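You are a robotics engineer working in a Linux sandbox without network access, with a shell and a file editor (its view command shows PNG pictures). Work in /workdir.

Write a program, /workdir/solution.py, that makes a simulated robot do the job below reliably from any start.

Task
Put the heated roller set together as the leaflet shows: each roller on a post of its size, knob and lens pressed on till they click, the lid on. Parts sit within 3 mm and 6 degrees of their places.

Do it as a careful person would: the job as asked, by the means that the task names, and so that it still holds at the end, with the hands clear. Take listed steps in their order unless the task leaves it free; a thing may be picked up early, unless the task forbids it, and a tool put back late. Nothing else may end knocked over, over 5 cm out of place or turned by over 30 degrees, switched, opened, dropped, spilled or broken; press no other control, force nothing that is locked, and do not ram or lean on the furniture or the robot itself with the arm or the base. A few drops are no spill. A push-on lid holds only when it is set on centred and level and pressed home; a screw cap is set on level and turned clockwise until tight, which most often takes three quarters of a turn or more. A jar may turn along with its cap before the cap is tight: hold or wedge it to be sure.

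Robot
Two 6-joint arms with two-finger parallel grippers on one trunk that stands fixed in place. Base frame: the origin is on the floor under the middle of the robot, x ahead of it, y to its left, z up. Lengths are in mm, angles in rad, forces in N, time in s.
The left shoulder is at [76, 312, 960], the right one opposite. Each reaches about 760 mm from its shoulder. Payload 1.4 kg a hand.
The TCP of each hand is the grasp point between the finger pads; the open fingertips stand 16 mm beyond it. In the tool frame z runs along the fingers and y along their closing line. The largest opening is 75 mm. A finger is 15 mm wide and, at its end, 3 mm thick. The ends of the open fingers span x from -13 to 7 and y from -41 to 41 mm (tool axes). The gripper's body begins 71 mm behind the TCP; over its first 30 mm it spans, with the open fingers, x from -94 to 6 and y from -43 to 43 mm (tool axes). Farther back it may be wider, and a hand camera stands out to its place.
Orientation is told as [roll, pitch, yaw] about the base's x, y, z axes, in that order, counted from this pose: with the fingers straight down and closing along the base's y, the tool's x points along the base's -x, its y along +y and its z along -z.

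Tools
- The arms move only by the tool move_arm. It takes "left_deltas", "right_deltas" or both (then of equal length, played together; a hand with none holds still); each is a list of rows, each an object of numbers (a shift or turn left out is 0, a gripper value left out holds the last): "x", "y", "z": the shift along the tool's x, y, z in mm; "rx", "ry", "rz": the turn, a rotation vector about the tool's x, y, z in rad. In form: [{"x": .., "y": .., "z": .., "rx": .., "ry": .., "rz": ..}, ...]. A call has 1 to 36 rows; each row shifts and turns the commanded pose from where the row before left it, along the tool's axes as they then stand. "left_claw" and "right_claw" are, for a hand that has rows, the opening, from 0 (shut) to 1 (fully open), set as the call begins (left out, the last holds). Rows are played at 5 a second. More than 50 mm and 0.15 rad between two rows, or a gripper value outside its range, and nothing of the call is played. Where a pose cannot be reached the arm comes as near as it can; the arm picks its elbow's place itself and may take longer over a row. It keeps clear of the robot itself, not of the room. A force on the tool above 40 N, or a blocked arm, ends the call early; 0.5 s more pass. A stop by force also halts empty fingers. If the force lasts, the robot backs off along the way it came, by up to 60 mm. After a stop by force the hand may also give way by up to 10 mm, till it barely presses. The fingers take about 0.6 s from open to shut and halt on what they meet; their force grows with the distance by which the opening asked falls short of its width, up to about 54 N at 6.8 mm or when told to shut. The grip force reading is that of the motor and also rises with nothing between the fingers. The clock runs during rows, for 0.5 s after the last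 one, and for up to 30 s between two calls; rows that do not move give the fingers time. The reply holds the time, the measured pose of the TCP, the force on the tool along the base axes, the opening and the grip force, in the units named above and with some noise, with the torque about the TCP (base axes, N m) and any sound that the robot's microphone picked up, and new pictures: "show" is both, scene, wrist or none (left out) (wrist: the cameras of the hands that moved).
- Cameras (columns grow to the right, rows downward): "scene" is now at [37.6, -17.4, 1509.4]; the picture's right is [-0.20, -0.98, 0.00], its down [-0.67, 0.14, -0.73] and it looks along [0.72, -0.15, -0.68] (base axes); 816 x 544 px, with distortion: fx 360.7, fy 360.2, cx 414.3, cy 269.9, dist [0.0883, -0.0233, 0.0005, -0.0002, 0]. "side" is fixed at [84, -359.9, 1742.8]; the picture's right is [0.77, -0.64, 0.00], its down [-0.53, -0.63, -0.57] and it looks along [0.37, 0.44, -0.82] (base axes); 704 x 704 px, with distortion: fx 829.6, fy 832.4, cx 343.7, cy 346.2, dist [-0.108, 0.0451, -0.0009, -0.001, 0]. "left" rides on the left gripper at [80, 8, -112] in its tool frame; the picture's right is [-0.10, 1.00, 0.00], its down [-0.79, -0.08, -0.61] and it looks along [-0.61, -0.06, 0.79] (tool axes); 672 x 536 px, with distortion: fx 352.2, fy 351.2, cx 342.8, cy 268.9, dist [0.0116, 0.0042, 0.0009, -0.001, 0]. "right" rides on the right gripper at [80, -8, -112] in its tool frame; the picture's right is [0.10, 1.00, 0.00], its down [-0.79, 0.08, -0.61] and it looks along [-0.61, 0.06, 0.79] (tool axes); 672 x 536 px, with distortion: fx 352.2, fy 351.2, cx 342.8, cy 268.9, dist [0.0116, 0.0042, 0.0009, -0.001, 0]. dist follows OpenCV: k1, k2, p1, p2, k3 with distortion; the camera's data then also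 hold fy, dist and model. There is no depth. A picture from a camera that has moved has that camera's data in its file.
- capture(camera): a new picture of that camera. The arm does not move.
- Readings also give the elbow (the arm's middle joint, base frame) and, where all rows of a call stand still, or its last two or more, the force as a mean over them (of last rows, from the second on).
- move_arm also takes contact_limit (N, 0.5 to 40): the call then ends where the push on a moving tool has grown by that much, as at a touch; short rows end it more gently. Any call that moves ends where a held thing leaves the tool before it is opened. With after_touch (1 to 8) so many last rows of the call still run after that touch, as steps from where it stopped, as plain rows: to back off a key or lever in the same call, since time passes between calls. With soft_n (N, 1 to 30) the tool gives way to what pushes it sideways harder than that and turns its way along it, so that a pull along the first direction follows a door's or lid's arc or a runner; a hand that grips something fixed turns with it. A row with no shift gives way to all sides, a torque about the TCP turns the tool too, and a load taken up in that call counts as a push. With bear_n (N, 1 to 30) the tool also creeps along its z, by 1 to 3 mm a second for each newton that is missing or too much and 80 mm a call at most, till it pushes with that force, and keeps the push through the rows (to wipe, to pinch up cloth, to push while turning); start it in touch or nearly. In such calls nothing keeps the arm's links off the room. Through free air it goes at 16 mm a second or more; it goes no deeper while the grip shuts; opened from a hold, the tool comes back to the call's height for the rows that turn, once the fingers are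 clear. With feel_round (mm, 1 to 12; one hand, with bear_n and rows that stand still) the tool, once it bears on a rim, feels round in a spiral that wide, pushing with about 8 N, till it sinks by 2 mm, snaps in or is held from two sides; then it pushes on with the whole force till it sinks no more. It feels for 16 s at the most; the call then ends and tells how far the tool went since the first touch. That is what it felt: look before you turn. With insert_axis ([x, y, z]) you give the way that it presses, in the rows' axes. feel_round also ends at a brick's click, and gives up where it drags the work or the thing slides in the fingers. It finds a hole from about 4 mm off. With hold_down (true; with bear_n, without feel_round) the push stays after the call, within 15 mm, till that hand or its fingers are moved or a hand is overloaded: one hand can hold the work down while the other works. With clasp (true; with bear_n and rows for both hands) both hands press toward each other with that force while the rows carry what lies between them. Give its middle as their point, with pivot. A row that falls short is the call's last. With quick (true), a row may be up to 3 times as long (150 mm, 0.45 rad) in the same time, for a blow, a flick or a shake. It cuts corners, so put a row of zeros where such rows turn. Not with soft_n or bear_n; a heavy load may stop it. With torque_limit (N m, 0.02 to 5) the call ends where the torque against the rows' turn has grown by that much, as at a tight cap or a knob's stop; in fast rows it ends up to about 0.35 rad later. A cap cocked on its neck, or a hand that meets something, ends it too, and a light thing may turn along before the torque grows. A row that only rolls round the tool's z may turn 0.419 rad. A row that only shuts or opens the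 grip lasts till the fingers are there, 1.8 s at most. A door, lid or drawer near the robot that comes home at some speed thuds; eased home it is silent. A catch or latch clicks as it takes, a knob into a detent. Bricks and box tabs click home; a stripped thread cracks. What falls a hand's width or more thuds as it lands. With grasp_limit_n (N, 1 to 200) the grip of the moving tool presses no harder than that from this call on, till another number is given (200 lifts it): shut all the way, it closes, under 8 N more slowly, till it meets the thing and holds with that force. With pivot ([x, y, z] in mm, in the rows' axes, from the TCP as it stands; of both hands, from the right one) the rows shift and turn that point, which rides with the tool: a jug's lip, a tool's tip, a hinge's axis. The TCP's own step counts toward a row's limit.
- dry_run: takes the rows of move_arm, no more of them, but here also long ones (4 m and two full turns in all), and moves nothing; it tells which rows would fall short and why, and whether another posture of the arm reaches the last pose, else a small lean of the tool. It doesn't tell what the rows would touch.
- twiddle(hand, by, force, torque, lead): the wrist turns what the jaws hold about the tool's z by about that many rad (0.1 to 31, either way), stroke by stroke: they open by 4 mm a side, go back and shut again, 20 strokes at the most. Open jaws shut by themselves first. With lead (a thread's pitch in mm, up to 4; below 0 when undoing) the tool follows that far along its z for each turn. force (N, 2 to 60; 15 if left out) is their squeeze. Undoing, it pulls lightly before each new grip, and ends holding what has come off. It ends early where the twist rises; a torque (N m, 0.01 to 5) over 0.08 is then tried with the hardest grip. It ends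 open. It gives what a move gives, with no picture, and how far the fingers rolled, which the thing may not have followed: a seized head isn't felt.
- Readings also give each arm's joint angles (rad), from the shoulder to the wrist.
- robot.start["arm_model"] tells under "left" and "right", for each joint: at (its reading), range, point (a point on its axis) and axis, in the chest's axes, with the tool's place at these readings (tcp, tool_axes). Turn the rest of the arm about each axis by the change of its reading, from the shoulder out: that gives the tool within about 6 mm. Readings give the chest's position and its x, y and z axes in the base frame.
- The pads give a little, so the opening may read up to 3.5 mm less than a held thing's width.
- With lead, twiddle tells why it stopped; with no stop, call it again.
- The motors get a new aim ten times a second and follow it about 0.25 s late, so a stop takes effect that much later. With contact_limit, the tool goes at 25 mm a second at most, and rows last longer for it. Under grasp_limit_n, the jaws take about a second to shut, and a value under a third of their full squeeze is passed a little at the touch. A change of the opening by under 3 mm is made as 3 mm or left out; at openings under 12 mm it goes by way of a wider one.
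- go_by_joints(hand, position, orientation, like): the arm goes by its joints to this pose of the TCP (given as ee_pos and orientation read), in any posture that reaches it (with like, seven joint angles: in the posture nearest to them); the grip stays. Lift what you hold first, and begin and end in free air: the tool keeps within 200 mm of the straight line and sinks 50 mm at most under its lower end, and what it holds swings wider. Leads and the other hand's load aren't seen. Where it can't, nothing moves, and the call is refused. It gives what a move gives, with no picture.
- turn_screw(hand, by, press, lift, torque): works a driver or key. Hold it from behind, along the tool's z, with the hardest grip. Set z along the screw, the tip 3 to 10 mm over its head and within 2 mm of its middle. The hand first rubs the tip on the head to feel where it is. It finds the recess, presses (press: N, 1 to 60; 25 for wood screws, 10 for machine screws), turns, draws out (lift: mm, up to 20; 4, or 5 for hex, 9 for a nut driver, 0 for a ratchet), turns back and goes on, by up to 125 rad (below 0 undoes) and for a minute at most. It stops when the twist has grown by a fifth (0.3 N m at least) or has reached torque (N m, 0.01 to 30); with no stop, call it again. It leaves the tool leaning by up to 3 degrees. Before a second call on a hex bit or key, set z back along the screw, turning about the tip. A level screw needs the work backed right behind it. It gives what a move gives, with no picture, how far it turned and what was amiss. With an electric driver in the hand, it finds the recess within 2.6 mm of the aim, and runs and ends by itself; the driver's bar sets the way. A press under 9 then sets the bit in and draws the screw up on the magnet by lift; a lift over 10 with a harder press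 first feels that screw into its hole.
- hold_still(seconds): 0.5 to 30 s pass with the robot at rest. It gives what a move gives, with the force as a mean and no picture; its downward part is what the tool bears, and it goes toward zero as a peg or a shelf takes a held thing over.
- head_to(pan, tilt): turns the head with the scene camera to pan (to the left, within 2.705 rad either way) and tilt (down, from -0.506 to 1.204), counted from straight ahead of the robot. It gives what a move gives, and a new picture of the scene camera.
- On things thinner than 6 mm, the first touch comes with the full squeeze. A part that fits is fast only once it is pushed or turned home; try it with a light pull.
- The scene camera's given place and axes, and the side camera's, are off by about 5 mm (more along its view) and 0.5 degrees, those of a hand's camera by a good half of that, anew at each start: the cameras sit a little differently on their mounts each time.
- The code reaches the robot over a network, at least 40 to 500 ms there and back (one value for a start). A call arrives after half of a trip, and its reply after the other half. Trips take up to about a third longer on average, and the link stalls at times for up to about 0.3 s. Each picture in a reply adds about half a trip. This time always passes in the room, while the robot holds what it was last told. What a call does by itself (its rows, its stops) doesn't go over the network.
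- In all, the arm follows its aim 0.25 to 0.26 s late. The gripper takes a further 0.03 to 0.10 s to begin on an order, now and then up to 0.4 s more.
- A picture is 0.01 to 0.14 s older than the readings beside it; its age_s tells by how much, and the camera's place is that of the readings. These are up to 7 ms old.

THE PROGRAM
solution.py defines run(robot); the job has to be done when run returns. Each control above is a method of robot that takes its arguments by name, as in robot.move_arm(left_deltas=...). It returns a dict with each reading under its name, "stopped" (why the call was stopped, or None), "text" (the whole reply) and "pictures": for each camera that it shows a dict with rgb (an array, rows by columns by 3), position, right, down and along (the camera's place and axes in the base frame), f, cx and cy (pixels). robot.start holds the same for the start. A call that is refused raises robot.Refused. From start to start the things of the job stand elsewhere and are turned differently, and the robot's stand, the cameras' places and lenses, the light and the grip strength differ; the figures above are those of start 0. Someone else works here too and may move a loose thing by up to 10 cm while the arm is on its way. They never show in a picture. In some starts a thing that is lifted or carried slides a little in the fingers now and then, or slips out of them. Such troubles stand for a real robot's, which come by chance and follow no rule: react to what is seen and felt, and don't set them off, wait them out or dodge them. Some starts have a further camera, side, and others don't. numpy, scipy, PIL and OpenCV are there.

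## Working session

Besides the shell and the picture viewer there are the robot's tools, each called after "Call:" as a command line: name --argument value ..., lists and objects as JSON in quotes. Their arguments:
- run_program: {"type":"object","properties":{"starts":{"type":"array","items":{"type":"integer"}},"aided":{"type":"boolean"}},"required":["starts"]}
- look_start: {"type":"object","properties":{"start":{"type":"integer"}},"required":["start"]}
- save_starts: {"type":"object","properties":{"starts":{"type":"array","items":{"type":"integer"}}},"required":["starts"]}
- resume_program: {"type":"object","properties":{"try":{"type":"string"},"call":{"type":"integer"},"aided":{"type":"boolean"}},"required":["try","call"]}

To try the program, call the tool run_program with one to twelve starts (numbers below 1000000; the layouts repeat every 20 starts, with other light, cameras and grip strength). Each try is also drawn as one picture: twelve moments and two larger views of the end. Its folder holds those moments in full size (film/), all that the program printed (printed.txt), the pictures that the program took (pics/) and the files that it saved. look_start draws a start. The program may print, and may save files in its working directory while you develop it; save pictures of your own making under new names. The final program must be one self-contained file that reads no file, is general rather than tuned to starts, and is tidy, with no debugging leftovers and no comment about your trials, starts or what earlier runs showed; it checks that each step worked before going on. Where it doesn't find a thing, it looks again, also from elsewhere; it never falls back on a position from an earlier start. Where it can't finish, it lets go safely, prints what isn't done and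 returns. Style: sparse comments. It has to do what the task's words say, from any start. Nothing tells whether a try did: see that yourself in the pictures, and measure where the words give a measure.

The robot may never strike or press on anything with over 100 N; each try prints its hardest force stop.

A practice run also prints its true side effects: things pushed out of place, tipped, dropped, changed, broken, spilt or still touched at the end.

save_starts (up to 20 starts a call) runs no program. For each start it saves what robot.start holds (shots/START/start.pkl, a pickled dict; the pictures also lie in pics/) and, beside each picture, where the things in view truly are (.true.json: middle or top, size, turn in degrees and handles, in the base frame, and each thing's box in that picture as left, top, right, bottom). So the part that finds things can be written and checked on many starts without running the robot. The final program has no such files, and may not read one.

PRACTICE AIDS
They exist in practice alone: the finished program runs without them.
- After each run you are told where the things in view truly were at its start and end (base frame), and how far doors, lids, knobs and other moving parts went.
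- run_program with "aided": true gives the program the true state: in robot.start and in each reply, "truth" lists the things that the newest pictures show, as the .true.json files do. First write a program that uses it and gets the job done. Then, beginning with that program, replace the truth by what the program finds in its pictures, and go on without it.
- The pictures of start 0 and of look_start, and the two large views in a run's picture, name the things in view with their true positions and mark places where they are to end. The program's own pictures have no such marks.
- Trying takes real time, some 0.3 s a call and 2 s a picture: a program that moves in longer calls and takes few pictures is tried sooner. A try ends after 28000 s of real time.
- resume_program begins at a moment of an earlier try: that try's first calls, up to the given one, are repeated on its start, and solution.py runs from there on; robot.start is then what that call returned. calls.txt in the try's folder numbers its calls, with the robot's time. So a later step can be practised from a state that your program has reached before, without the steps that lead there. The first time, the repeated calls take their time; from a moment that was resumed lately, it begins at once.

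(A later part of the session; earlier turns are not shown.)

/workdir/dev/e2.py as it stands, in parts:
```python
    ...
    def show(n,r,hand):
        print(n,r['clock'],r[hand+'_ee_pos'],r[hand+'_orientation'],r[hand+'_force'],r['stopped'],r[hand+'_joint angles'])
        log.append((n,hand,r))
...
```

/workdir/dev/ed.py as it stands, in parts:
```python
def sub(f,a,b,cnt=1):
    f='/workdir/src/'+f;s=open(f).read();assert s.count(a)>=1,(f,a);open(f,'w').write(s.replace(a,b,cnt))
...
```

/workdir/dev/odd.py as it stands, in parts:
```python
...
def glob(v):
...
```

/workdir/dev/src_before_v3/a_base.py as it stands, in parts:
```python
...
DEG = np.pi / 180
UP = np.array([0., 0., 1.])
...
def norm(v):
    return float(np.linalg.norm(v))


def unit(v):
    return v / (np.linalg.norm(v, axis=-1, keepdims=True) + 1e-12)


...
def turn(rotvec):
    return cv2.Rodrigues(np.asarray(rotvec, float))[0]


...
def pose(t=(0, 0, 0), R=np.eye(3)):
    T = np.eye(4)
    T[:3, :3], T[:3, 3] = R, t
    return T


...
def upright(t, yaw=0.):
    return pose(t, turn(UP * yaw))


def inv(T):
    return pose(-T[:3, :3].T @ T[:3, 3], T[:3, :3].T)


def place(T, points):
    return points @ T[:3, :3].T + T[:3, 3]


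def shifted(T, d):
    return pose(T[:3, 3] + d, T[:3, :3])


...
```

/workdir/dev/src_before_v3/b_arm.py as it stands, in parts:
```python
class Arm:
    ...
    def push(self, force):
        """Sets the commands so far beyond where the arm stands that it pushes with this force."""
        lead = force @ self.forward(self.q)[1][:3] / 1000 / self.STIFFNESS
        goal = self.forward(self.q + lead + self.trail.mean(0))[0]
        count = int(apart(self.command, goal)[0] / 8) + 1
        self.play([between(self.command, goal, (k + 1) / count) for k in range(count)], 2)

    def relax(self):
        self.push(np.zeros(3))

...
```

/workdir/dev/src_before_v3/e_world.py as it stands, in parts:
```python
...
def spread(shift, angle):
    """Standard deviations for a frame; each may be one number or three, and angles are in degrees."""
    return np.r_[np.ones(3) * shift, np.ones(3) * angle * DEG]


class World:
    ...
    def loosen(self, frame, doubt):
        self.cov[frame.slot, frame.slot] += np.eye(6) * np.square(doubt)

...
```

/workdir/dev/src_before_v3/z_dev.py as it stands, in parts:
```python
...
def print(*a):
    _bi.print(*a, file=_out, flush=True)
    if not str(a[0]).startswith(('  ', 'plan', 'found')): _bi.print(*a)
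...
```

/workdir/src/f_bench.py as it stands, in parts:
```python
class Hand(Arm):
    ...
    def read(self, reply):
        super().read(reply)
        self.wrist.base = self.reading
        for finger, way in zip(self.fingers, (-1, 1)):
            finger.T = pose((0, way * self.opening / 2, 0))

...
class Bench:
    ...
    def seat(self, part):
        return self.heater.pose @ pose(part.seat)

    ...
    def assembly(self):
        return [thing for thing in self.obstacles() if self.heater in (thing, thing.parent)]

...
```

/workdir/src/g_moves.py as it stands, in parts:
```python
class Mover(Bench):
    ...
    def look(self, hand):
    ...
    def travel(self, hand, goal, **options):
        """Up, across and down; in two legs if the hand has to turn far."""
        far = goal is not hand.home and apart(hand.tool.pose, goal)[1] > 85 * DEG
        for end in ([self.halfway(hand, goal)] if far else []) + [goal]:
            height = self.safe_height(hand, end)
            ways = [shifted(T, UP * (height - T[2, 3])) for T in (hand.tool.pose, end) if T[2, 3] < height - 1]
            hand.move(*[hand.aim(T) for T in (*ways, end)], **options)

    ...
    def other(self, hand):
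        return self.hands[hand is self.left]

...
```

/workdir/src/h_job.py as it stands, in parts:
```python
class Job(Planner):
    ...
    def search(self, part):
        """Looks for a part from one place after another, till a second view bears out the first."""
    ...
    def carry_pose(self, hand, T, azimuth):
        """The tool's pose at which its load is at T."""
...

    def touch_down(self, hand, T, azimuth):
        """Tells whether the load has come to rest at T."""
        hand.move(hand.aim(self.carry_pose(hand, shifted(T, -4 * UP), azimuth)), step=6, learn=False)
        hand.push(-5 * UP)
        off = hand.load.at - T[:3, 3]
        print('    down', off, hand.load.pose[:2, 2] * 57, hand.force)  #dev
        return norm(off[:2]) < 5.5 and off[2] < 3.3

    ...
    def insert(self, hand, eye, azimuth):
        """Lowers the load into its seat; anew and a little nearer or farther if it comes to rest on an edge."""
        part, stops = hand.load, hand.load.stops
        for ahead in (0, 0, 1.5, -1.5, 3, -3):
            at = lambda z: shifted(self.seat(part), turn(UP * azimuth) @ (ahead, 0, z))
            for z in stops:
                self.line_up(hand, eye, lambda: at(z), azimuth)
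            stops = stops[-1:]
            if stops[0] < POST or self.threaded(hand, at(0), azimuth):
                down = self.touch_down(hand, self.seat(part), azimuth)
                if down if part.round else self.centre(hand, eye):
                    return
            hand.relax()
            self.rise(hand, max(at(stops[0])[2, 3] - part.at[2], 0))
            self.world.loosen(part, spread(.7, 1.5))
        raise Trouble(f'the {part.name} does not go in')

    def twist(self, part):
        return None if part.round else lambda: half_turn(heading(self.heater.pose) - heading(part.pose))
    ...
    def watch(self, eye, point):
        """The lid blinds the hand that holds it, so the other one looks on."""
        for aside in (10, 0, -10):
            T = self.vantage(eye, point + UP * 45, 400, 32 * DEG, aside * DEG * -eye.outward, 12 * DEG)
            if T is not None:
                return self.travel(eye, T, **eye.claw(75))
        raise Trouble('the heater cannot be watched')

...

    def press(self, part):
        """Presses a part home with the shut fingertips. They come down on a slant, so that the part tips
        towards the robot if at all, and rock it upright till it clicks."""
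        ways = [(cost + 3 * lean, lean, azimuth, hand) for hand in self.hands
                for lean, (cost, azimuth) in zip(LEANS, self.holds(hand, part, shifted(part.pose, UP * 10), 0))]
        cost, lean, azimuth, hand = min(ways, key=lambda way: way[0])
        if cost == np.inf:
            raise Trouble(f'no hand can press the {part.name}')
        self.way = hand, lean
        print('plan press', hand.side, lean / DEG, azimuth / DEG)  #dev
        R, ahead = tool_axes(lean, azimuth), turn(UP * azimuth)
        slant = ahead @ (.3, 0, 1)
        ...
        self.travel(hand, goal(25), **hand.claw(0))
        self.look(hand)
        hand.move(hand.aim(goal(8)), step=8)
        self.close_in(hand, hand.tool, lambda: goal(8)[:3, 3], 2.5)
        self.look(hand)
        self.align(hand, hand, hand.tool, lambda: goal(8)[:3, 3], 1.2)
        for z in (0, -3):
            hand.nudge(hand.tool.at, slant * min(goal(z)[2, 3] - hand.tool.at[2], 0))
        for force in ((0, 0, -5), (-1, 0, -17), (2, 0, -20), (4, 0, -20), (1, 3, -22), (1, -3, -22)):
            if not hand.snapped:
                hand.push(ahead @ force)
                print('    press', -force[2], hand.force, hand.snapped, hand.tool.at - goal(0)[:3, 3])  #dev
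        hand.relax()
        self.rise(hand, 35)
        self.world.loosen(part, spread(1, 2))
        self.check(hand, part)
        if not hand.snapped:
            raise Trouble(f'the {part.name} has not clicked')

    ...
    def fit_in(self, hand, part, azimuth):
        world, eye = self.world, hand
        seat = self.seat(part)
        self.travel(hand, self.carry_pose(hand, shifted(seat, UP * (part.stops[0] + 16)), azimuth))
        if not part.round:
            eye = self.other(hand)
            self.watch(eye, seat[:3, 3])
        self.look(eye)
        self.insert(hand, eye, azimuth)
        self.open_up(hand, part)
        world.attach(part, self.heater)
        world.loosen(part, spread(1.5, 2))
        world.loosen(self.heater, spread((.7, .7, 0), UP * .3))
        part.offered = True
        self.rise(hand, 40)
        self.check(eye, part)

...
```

View /workdir/v/a.jpg

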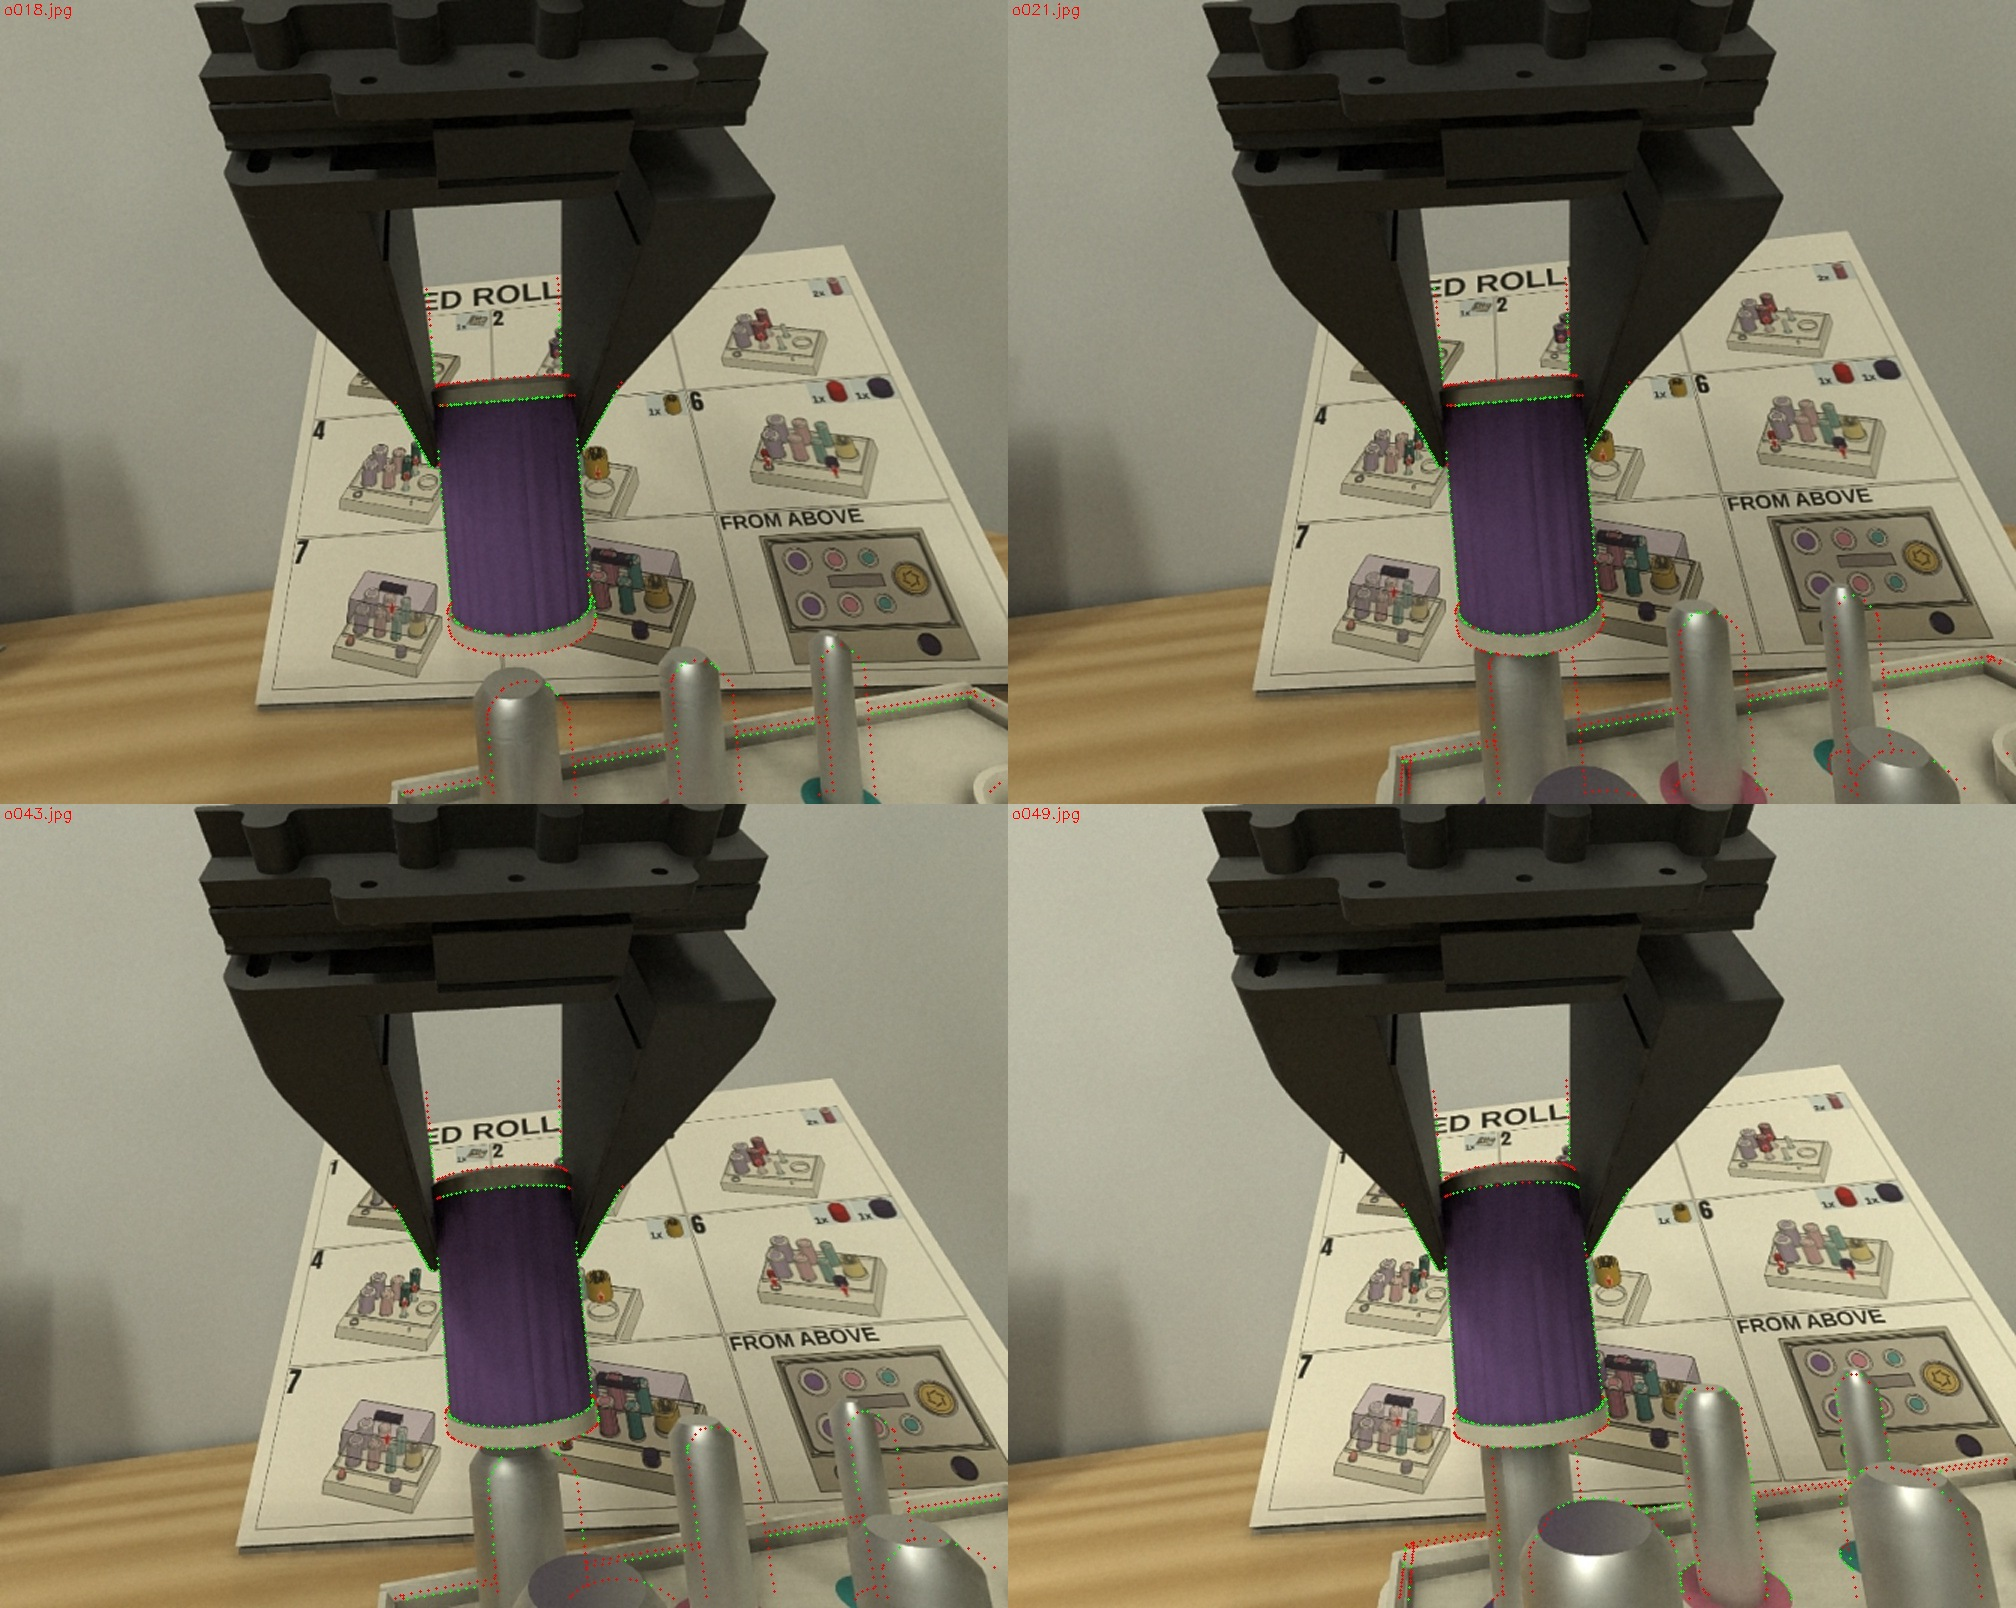

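```bash
cd /workdir; cat > dev/thr.py <<'EOF'
import glob,re,sys
for f in sorted(glob.glob('runs/03[2-9]_start*/log.txt')+glob.glob('runs/04*_start*/log.txt')):
    if len(sys.argv)>1 and not f.startswith('runs/'+sys.argv[1]):continue
    t=open(f).read();out=[]
    for blk in re.split(r'\nplan ',t)[1:]:
        if 'threaded' not in blk and 'heater is not' not in blk:continue
        lean=re.search(r'\[ ?(-?\d+)',blk).group(1)
        pre=blk.split('dipped')[0];looks=re.findall(r'look #.*',pre)
        k=[i for i,l in enumerate(pre.split('\n')) if 'opening' in l][0]
        looks=[l for l in pre.split('\n')[k:] if 'look #' in l][1:]
        hs=[]
        for l in looks[:3]:
            items=[(n,int(c),float(s)) for n,c,s in re.findall(r'(\w\w\w):(\d+)/([\d.]+)',l)]
            tot=sum(c*s for n,c,s in items);own=max([c*s for n,c,s in items if n==blk[:3]],default=0)
            hs.append(round(tot-own))
        n=blk.count('threaded')
        if n!=1 or min(hs)<25:out.append(f'{blk[:3]} lean {lean} seen {hs} threads {n}')
    if out:print(f[5:16],out)
EOF
python3 dev/thr.py
```

```text
032_start44 ['lar lean 48 seen [15, 28] threads 2']
032_start45 ['lar lean 48 seen [21, 42] threads 1']
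032_start46 ['lar lean 48 seen [5, 17, 16] threads 1']
032_start48 ['lar lean 52 seen [14, 36, 32] threads 1']
032_start51 ['lar lean 48 seen [15, 25] threads 1']
032_start54 ['lar lean 48 seen [13, 44] threads 1']
032_start55 ['lar lean 48 seen [18, 31] threads 1']
033_start46 ['lar lean 48 seen [0, 26] threads 1']
033_start53 ['lar lean 48 seen [12, 31] threads 1']
033_start56 ['lar lean 48 seen [18, 41, 31] threads 1']
033_start57 ['lar lean 48 seen [0, 47, 30] threads 1']
033_start59 ['lar lean 48 seen [8, 27] threads 1']
033_start60 ['lar lean 48 seen [13, 27, 32] threads 1']
033_start61 ['lar lean 48 seen [23, 37] threads 1']
033_start64 ['lar lean 60 seen [0, 22, 18] threads 1']
034_start66 ['lar lean 56 seen [0, 3] threads 1']
034_start68 ['lar lean 52 seen [0, 0, 135] threads 0', 'lar lean 60 seen [0, 0] threads 2']
034_start70 ['lar lean 44 seen [22, 42] threads 1']
034_start71 ['lar lean 48 seen [3, 25, 20] threads 1']
034_start73 ['lar lean 48 seen [13, 34] threads 1']
034_start74 ['lar lean 48 seen [13, 38] threads 1']
034_start75 ['lar lean 48 seen [15, 52] threads 1']
034_start76 ['lar lean 48 seen [18, 26, 35] threads 1']
034_start77 ['lar lean 48 seen [0, 51, 51] threads 1']
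035_start79 ['lar lean 48 seen [13, 28] threads 1']
035_start80 ['lar lean 56 seen [0, 1] threads 1']
035_start81 ['lar lean 48 seen [23, 39] threads 1']
035_start84 ['lar lean 48 seen [24, 37, 45] threads 1']
035_start86 ['lar lean 48 seen [4, 23] threads 1']
035_start88 ['lar lean 52 seen [0, 4, 136] threads 0', 'lar lean 60 seen [0, 0] threads 6']
035_start89 ['lar lean 48 seen [24, 39] threads 1']
```

```bash
cd /workdir; cat > /tmp/e4.py <<'EOF'
exec(open('dev/ed.py').read())
sub('h_job.py','''    def touch_down(self''','''    def approach(self, hand, azimuth):
        """Brings the load over its seat. While the heater is bare, only its ring marks tell where it is, so
        the hand first looks from so far back that they show."""
        part, ahead = hand.load, turn(UP * azimuth)
        over = lambda: self.carry_pose(hand, shifted(self.seat(part), UP * (part.stops[0] + 16)), azimuth)
        if self.assembly() == [self.heater]:
            for k in range(7):
                T = pose(over()[:3, 3] - ahead[:, 0] * 20 * k, turn(ahead[:, 1] * 4 * DEG * k) @ over()[:3, :3])
                if unit(place(inv(T @ hand.camera.T), self.seat(part)[:3, 3]))[2] > np.cos(28 * DEG):
                    break
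            print('    back', k)  #dev
            self.travel(hand, T)
            self.look(hand)
        self.travel(hand, over())

    def touch_down(self''')
sub('h_job.py','''        seat = self.seat(part)
        self.travel(hand, self.carry_pose(hand, shifted(seat, UP * (part.stops[0] + 16)), azimuth))
        if not part.round:
            eye = self.other(hand)
            self.watch(eye, seat[:3, 3])
''','''        self.approach(hand, azimuth)
        if not part.round:
            eye = self.other(hand)
            self.watch(eye, self.seat(part)[:3, 3])
''')
sub('h_job.py','''            self.world.loosen(part, spread(.7, 1.5))
''','''            self.world.loosen(part, spread(.7, 1.5))
            if self.assembly() == [self.heater]:
                self.approach(hand, azimuth)
''')
EOF
python3 /tmp/e4.py; grep -n -B12 -A14 "Trying" runs/035_start87/log.txt | cut -c1-170; echo; sed -n '/^plan lens left/,/^plan knob/p' runs/035_start80/log.txt | cut -c1-150 | grep -v "seated\|grasp\|opening"
```

```text
192-    align [-1.7 -1.4 -0.2] 0.1
193-    grasp miss [-1.2 -0.4 -1.7]
194-    opening 69.5
195-    look #266 r [ 7.7  4.8 -5.2  2.6 -0.8 -5.8] [ 0.3  2.8 -2.3] lid:248/0.8
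196-    look #268 r [ 3.4 -1.5 -5.5  2.5 -2.2 -5.6] [-1.   0.7 -0.9] pin:11/0.9 lid:240/0.8
197-    down [ 3.1 -3.1  0.5] [-0.2  0.1] [0.4 0.2 3.6]
198-    look #274 r [ 6.5 -4.7 -6.5  2.2 -2.8 -5.8] [ 1.7 -1.2 -1.1] pin:16/0.8 lid:298/0.7
199-plan lid left 3.8 [ 44.  -17.9   0.3] False
200-    look #277 l [ 9.   5.7 -1.6 -1.8  0.9  1. ] [-0.5  0.6  1.3] pin:16/0.9 lid:296/0.8
201-    look #279 l [ 9.4  4.4 -2.  -1.8  0.9  1.3] [-0.2 -0.7  0.9] pin:13/0.8 lid:265/0.7
202-    align [-2.3 -0.8 -5.2] 0.2
203-    grasp miss [ 9.1 -7.7 14.4]
204:Trying again: the fingers do not get round the lid.
205-    look #286 l [ 9.6  1.  -2.4 -0.9  0.8  0.3] [-0.6 -1.5  0.1] hea:16/0.8 lar:54/0.9 lar:9/0.6 med:57/0.9 med:43/0.9 sma:45/1.0 sma:55/0.9 pin:20/0.9 len:11/1.0 kno
206-plan lid left 4.1 [ 52.  -17.9   0.3] False
207-    look #288 l [ 9.   3.  -1.2 -2.2  1.1  1.3] [-1.  -1.8  1.7] pin:15/0.9 lid:257/0.6
208-    look #290 l [10.7  2.  -0.8 -2.3  1.1  1.3] [ 0.6 -3.1  2.2] pin:14/0.8 lid:266/0.6
209-    align [-0.9 -0.8 -3.5] -0.1
210-    grasp miss [-1.8 -0.4 -0.2]
211-    opening 69.6
212-    look #293 l [ 9.4  2.1 -2.2 -2.2  1.   1.4] [-0.7 -3.   0.8] pin:13/0.7 lid:250/0.8
213-    look #296 r [ 6.1  4.9  3.   3.4  1.6 -4.9] [-0.6  1.7  1.1] hea:18/0.7 lar:13/0.8 med:16/0.9 sma:14/0.9 pin:12/1.0 len:10/0.8 kno:19/0.9 lid:177/0.6
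214-    look #299 r [ 5.9  4.6  3.   3.5  1.6 -4.8] [-0.7  1.5  1.1] hea:18/0.7 lar:16/0.9 med:26/1.0 sma:25/0.9 pin:14/1.0 len:10/0.8 kno:19/0.9 lid:172/0.6
215-    align [-2.   2.9  1.1] 0.1
216-    look #303 r [ 5.9  4.8  3.   3.4  1.6 -4.8] [-0.7  1.7  0.9] hea:18/0.7 lar:16/0.8 med:25/0.9 sma:25/0.9 pin:11/1.0 len:10/0.9 kno:19/0.9 lid:171/0.6
217-    align [-0.4  0.2 -2.4] -0.0
218-    dipped [ 1.2 -0.3 -9.9]

plan lens left 4.4 [ 20.  -31.9  -7.9] False
    look #178 l [-0.5 10.8 -0.4  0.2 -1.4  0.6] [-0.3  1.2  1. ] sma:14/0.9 sma:39/0.7 pin:18/0.6 len:39/1.0 kno:18/1.0 lid:23/0.9
    look #180 l [-0.8 10.8 -0.9  0.3 -1.3  0.7] [-0.7  1.2  0.4] sma:13/1.0 sma:26/0.6 pin:20/0.7 len:42/1.0 kno:12/1.0 lid:21/1.0
    align [ 1.5  0.3 -0.8] None
    look #184 l [-0.8 11.2 -0.7  0.1 -1.3  0.6] [-0.7  1.7  0.7] sma:7/1.0 sma:14/0.8 pin:19/0.8 len:20/0.8 kno:17/1.0 lid:6/1.0
    look #186 l [ 0.1  7.5 -1.8  0.4 -1.5  0.6] [-0.1 -2.1 -0.3] hea:35/0.9 lar:22/1.0 med:36/0.9 sma:8/0.9 sma:52/1.0 pin:16/1.0 len:21/0.7 lid:44/0.
    look #189 l [ 0.1  7.2 -1.8  0.3 -1.5  0.5] [-0.2 -2.4 -0.4] hea:33/0.9 med:34/0.9 sma:6/0.0 sma:50/1.0 pin:15/0.9 len:21/0.7 lid:35/0.9
    align [ 1.4 -0.9  3. ] None
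    look #193 l [ 0.9  7.  -1.   0.4 -1.5  0.5] [ 0.5 -2.6  0.3] hea:30/0.9 med:29/1.0 sma:4/0.0 sma:46/1.0 pin:16/0.9 len:21/0.8 lid:33/0.9
    align [ 0.2 -0.1 -2. ] None
    dipped [-0.3  0.4 -6.3]
    down [-0.1 -0.8 -0.2] [0. 0.] [-1.1 -0.   5. ]
    look #200 l [ 1.   8.2 -0.3  0.5 -1.3  0.4] [ 0.7 -1.4  1. ] hea:29/0.9 lar:95/1.0 lar:12/0.9 med:27/0.9 med:10/0.8 sma:60/1.0 pin:17/0.9 len:24/0
plan press left 20.0 -7.950326397452429
    look #202 l [ 0.4 10.  -1.5  0.4 -1.4  0.2] [ 0.1  0.3 -0.1] hea:31/0.9 lar:56/0.9 lar:9/1.0 med:75/0.9 med:5/1.0 sma:6/0.8 sma:74/1.0 pin:16/0.9 
    look #204 l [ 1.1 10.1 -0.5  0.4 -1.3  0.2] [0.8 0.3 0.9] hea:31/1.0 lar:35/1.0 lar:3/1.0 med:56/0.8 sma:55/1.0 pin:18/0.9 len:26/1.0 lid:38/0.9
    align [1.3 0.4 0.3] None
    look #207 l [ 1.  10.  -0.6  0.4 -1.4  0.2] [0.7 0.3 0.7] hea:32/1.0 lar:31/1.0 lar:5/1.0 med:53/0.9 sma:56/1.0 pin:18/0.9 len:24/1.0 lid:39/0.9
    align [ 0.8 -0.5 -0.6] None
    press 5 [-2.   0.4  3.8] False [ 2.5 -0.1  0.7]
    press 17 [-0.2  0.2 14.6] False [ 2.2  0.4 -2.9]
    press 20 [-1.1 -0.1 18.2] False [ 3.6  0.5 -3.4]
    press 20 [-3.8  0.2 17.9] False [ 5.  -0.5 -3.2]
    press 22 [-1.4 -1.6 22.2] False [ 5.3  3.1 -4.1]
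    press 22 [-2.1  1.7 22.1] False [ 4.8 -4.1 -4.2]
    look #218 l [ 0.9 10.  -0.5  0.3 -1.3  0.2] [0.8 0.2 0.9] hea:28/1.0 lar:57/0.9 lar:12/1.0 med:80/0.8 med:4/1.0 sma:19/0.7 sma:73/0.9 pin:18/0.9 l
Trying again: the lens has not clicked.
    look #221 l [ 0.4  8.1 -1.3  0.7 -1.4  0.4] [ 0.3 -0.1  0. ] hea:18/0.7 lar:68/0.9 lar:39/0.9 med:60/0.9 med:39/0.9 sma:41/0.9 sma:30/1.0 len:13/0
plan press left 28.0 -7.788373109690467
    look #223 l [ 0.7  7.7 -1.9  0.3 -1.4  0.6] [ 0.1 -1.9 -0.5] hea:30/1.0 lar:53/0.8 lar:13/1.0 med:58/0.8 med:5/1.0 sma:18/0.7 sma:55/0.9 pin:16/0.
    look #225 l [ 0.5  7.5 -2.4  0.3 -1.5  0.7] [-0.2 -2.  -1. ] hea:32/1.0 lar:38/0.9 lar:7/1.0 med:54/0.9 med:3/1.0 sma:16/0.2 sma:55/0.9 pin:15/0.9
    align [-0.1  0.6 -1.5] None
    press 5 [-0.8  0.2  4.4] False [ 2.9 -0.2  2. ]
    press 17 [ 0.3  0.4 17.8] False [ 1.8 -0.1 -1.9]
    press 20 [-2.6  0.4 20.9] False [ 2.5 -0.2 -2.3]
    press 20 [-4.1  1.1 19.9] False [ 3.5 -0.6 -2.2]
    press 22 [-3.  -1.8 22.9] False [ 3.2  2.8 -3.1]
    press 22 [-3.   2.1 24.1] False [ 2.5 -4.  -3.5]
    look #236 l [ 1.7 10.2 -1.5  0.2 -1.3  0.4] [1.2 0.5 0.1] hea:30/1.0 lar:68/0.8 lar:18/1.0 med:88/0.8 med:6/1.0 sma:19/0.5 sma:72/0.9 pin:17/0.9 l
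Trying again: the lens has not clicked.
    look #238 l [ 0.8  8.3 -1.6  0.7 -1.4  0.4] [ 0.7  0.1 -0.1] hea:16/0.8 lar:67/0.9 lar:39/0.9 med:60/0.9 med:41/0.9 sma:41/1.0 sma:29/1.0 len:15/0
    look #240 l [ 0.6  6.1 -1.8  0.9 -1.5  0.6] [ 0.4 -2.1 -0.2] hea:24/0.5 lar:69/0.9 lar:38/0.9 med:61/0.9 med:39/0.9 sma:43/1.0 sma:27/1.0 lid:93/0
      try lens [574.6 243.1 783.8] False 12.0 0.92
    look #242 l [-2.9  7.5 -0.9  0.8 -1.1  0.2] [-0.6  0.9 -0.1] hea:16/0.8 lar:68/0.9 lar:41/0.9 med:48/1.0 med:22/0.9 sma:30/1.0 pin:27/0.9 len:15/0
plan press left 20.0 -7.833477179990076
    look #244 l [ 0.1  7.9 -1.8  0.5 -1.6  0.6] [-0.1 -1.4 -0.4] hea:30/0.9 lar:61/0.9 lar:13/1.0 med:82/0.7 med:5/1.0 sma:10/0.8 sma:72/1.0 pin:20/0.
    look #246 l [ 0.2  7.4 -1.9  0.4 -1.6  0.6] [-0.  -1.8 -0.4] hea:31/1.0 lar:33/1.0 lar:4/1.0 med:50/0.9 sma:8/0.0 sma:56/0.9 pin:17/0.9 len:25/0.8
    align [ 0.1 -1.1 -0.1] None
    press 5 [-0.8  0.   3.9] False [ 0.1 -1.3  1.6]
   #250 heard snap
    press 17 [ 0.2 -0.1 17.7] True [-2.  -1.6 -2.1]
    look #253 l [ 1.   8.4 -0.8  0.4 -1.4  0.4] [ 0.9 -0.8  0.7] hea:28/1.0 lar:52/0.9 lar:9/1.0 med:72/0.9 med:2/1.0 sma:13/0.5 sma:72/1.0 pin:19/0.9
plan knob left 4.7 [ 52.  -42.6 -22.2] False
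```

```bash
cd /workdir; cat > dev/prs.py <<'EOF'
import glob,re,sys
rows=[]
for f in sorted(glob.glob('runs/02[6-9]_start*/log.txt')+glob.glob('runs/0[34]*_start*/log.txt')):
    if len(sys.argv)>1 and f[5:8]<sys.argv[1]:continue
    t=open(f).read();name=''
    for blk in re.split(r'\nplan ',t)[1:]:
        if not blk.startswith('press'):name=blk[:4];continue
        ps=re.findall(r'press (\d+) \[(.*?)\] (\w+) \[(.*?)\]',blk)
        if len(ps)<2:continue
        v=lambda s:[float(x) for x in s.split()]
        n=len(ps) if ps[-1][2]=='True' else 9
        rows.append((name,n,float(blk.split()[2]),v(ps[0][3]),v(ps[1][3]),v(ps[-1][3]),f[5:16]))
import numpy as np
for name in ('lens','knob'):
    for n in range(2,10):
        R=[r for r in rows if r[0]==name and r[1]==n]
        if R:
            a=np.array([r[3]+r[4]+[r[2]] for r in R]);print(name,n,len(R),a.mean(0).round(1),a.std(0).round(1))
for r in rows:
    if r[0]=='lens' and r[1]>=3:print(*r)
EOF
python3 dev/prs.py
```

```text
lens 2 21 [ 0.4 -0.6  0.3 -1.5 -0.5 -3.6 21.7] [1.2 0.7 0.9 1.6 1.  1.2 4.2]
lens 3 19 [-0.9 -0.5 -0.2 -4.1 -0.5 -3.9 20.2] [1.7 0.7 0.9 1.7 1.1 1.4 1.6]
lens 4 11 [-1.  -0.4 -0.2 -4.2 -0.1 -4.2 20.7] [1.6 0.5 1.  2.2 0.8 0.9 2.3]
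lens 5 6 [ 0.4 -0.7  0.4 -1.9 -1.2 -3.4 20.7] [1.7 0.8 0.8 3.2 1.4 0.8 1.5]
lens 7 1 [ 0.9 -2.8  1.2  0.9 -3.1 -1.8 24. ] [0. 0. 0. 0. 0. 0. 0.]
lens 9 10 [ 1.3 -0.4 -0.5  0.1  0.2 -3.6 23.2] [1.8 1.1 1.6 2.2 2.  1.4 3.9]
knob 2 54 [-0.3  0.  -0.2 -2.2  0.9 -4.6 27.3] [1.  1.1 0.8 1.1 1.4 1.2 1.9]
knob 3 4 [ 0.8 -0.  -0.6 -1.9  0.6 -5.2 26. ] [1.1 0.9 1.4 1.3 1.2 1.6 2. ]
lens 9 20.0 [-0.1, -0.7, -1.5] [-1.3, -0.5, -4.0] [2.3, -2.1, -8.7] 026_start1/
lens 9 28.0 [-0.5, 1.0, 1.5] [-2.2, 1.6, -1.6] [-8.1, 8.2, -22.1] 026_start1/
lens 9 20.0 [-0.6, 1.1, -1.7] [-1.9, 1.8, -4.5] [-4.1, -0.2, -8.3] 026_start1/
lens 9 28.0 [-0.2, -1.0, -2.0] [-2.0, -0.2, -5.1] [-11.5, 14.6, -25.9] 026_start1/
lens 9 20.0 [0.5, -0.5, -1.2] [-0.8, -0.2, -3.8] [-3.3, 0.2, -7.6] 026_start1/
lens 3 20.0 [-1.2, 0.5, 0.9] [-4.3, 1.2, -2.7] [-2.2, 0.9, -3.3] 026_start4/
lens 4 20.0 [-2.1, -0.3, -0.5] [-6.5, -0.5, -4.1] [-3.3, -2.5, -4.4] 026_start6/
lens 4 20.0 [-2.3, -1.1, -1.1] [-5.6, -0.4, -4.9] [-2.5, -0.2, -5.3] 029_start41
lens 5 20.0 [0.4, 0.2, 1.3] [-2.5, 0.4, -3.1] [0.2, 2.9, -4.3] 029_start42
lens 3 20.0 [-0.8, 0.6, 0.5] [-3.5, 1.5, -2.6] [-1.7, 1.4, -2.9] 029_start43
lens 4 20.0 [-1.2, -0.5, 0.0] [-4.6, -1.0, -3.5] [-1.9, -1.8, -4.0] 030_start0/
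lens 4 20.0 [-2.9, 0.1, -0.6] [-6.2, 0.9, -4.0] [-3.3, 2.0, -4.6] 030_start1/
lens 3 20.0 [-0.2, -0.1, 1.3] [-3.1, 0.7, -1.9] [-1.0, 0.7, -2.4] 030_start3/
lens 4 20.0 [-2.8, -1.4, 0.1] [-6.3, -1.5, -2.9] [-3.5, -2.7, -3.6] 030_start6/
lens 9 20.0 [1.8, -3.1, 0.7] [1.5, -4.3, -2.7] [0.6, -6.1, -10.5] 031_start6/
lens 3 20.0 [-0.6, 0.9, -0.3] [-3.9, 0.9, -4.2] [-1.4, 1.2, -4.6] 032_start44
lens 4 20.0 [-0.8, 0.1, -1.5] [-3.9, 0.6, -5.3] [-1.2, 0.4, -5.7] 032_start45
lens 5 20.0 [0.1, -1.3, 0.1] [-3.6, -2.4, -3.3] [-2.2, 0.4, -5.1] 032_start46
lens 4 20.0 [-1.7, -0.7, 0.4] [-5.0, -0.8, -4.0] [-2.8, -2.0, -4.8] 032_start47
lens 3 20.0 [-0.1, -0.6, -1.6] [-2.7, 0.5, -5.9] [-1.5, 0.4, -7.0] 032_start49
lens 4 20.0 [-0.5, -0.6, -0.7] [-3.8, -0.2, -4.8] [-1.4, -0.9, -5.3] 032_start50
lens 3 20.0 [-3.6, -1.1, -0.7] [-6.6, -1.4, -4.5] [-5.7, -1.7, -5.0] 032_start51
lens 3 16.0 [0.8, -0.7, -0.4] [-2.2, -1.8, -5.3] [-0.1, -3.0, -6.2] 032_start52
lens 3 20.0 [-2.2, 0.2, -0.2] [-5.4, -0.2, -4.3] [-4.0, -0.6, -5.1] 032_start54
lens 3 24.0 [-2.5, -0.1, 0.1] [-6.1, -0.1, -2.4] [-5.1, -0.8, -2.7] 033_start57
lens 9 20.0 [5.4, -0.5, -3.1] [4.7, -0.6, -6.5] [3.1, 0.1, -11.4] 033_start63
lens 9 28.0 [1.7, 0.5, 0.1] [-0.6, 3.7, -3.4] [-1.9, 1.1, -7.4] 033_start63
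lens 3 20.0 [0.3, -1.6, -0.2] [-2.9, -1.3, -3.9] [-1.6, -2.4, -4.8] 033_start64
lens 3 20.0 [-2.7, -0.8, -1.5] [-6.1, -1.3, -4.6] [-4.2, -1.9, -5.2] 034_start66
lens 3 20.0 [1.1, -0.6, -1.5] [-2.3, -1.3, -6.1] [0.1, -1.8, -6.9] 034_start67
lens 7 24.0 [0.9, -2.8, 1.2] [0.9, -3.1, -1.8] [7.8, -6.2, -8.8] 034_start68
lens 4 20.0 [-0.1, 0.2, -0.7] [-3.5, 1.0, -5.2] [-0.2, 0.7, -6.0] 034_start69
lens 3 20.0 [0.6, -1.9, -0.7] [-3.0, -2.2, -4.7] [-0.5, -2.4, -5.4] 034_start70
lens 3 20.0 [0.6, -0.7, -0.0] [-2.9, -0.6, -3.5] [-0.4, -0.4, -4.2] 034_start71
lens 5 20.0 [-0.5, -0.0, 0.1] [-4.1, -0.9, -3.9] [-1.5, 1.5, -5.2] 034_start73
lens 5 20.0 [-2.6, -2.1, -0.9] [-5.9, -3.7, -4.8] [-3.4, -0.9, -6.3] 034_start74
lens 5 24.0 [2.8, -0.3, 0.7] [2.6, -0.1, -2.3] [7.6, 3.6, -11.1] 034_start75
lens 3 24.0 [-1.3, -0.7, 0.6] [-4.8, -1.1, -1.7] [-3.2, -2.3, -2.4] 034_start77
lens 4 20.0 [0.8, 0.2, -0.4] [-2.3, 0.5, -4.7] [0.5, 1.1, -5.2] 035_start78
lens 9 20.0 [2.5, -0.1, 0.7] [2.2, 0.4, -2.9] [4.8, -4.1, -4.2] 035_start80
lens 9 28.0 [2.9, -0.2, 2.0] [1.8, -0.1, -1.9] [2.5, -4.0, -3.5] 035_start80
lens 5 20.0 [2.0, -0.6, 1.4] [2.1, -0.7, -2.7] [4.3, 2.3, -7.4] 035_start81
lens 3 20.0 [-0.4, -1.3, 0.4] [-3.6, -1.5, -3.9] [-2.7, -2.3, -4.9] 035_start82
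lens 3 20.0 [-5.5, -0.5, -2.1] [-8.7, -0.3, -5.7] [-7.2, -0.6, -6.5] 035_start84
lens 3 20.0 [1.0, -0.6, 1.1] [-2.6, -1.0, -1.7] [-0.5, -0.9, -2.3] 035_start86
lens 3 20.0 [0.4, -0.0, 0.6] [-3.1, 0.4, -3.7] [-0.2, 0.4, -4.9] 035_start87
lens 4 28.0 [2.5, 0.1, 2.6] [1.6, 0.6, -2.3] [9.2, 0.4, -14.7] 035_start89
```

```bash
cd /workdir; cat > /tmp/e5.py <<'EOF'
exec(open('dev/ed.py').read())
sub('h_job.py','''        for force in ((0, 0, -5), (-1, 0, -17), (2, 0, -20), (4, 0, -20), (1, 3, -22), (1, -3, -22)):
            if not hand.snapped:
                hand.push(ahead @ force)
                print('    press', -force[2], hand.force, hand.snapped, hand.tool.at - goal(0)[:3, 3])  #dev
        hand.relax()
''','''        self.origin = goal(0)[:3, 3]  #dev
        self.rock(hand, ahead[:, 0])
        hand.relax()
''')
sub('h_job.py','''        """Presses a part home with the shut fingertips. They come down on a slant, so that the part tips
        towards the robot if at all, and rock it upright till it clicks."""
''','''        """Presses a part home with the shut fingertips, which come down on a slant."""
''')
sub('h_job.py','''    def press(self, part):''','''    def rock(self, hand, ahead):
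        """Bears on a part till it clicks. A part that tips takes the tool along, and is rocked back upright."""
        hand.push(-5 * UP)
        print('    press', 5, hand.force, hand.snapped, hand.tool.at - self.origin)  #dev
        touch = hand.tool.at
        hand.push(-17 * UP - ahead)
        print('    press', 17, hand.force, hand.snapped, hand.tool.at - self.origin)  #dev
        back = unit((touch - 1.9 * ahead - hand.tool.at) * (1, 1, 0))  # less what the arm itself gives
        for down, along, aside in ((20, 3, 0), (20, 5, 0), (22, 2, 3), (22, 2, -3)):
            if hand.snapped or norm(hand.tool.at - touch) > 11:
                return
            hand.push(along * back + aside * np.cross(UP, back) - down * UP - ahead)
            print('    press', down, hand.force, hand.snapped, hand.tool.at - self.origin)  #dev

    def press(self, part):''')
EOF
python3 /tmp/e5.py; grep -n "def unit" -A3 src/a_base.py; dev/final.sh; dev/mk.sh
```

```text
26:def unit(v):
27-    return v / (np.linalg.norm(v, axis=-1, keepdims=True) + 1e-12)
28-
29-
 1681 10382 83493 solution.py
e144783eba9f81ff8090701851d43389  solution.py
```

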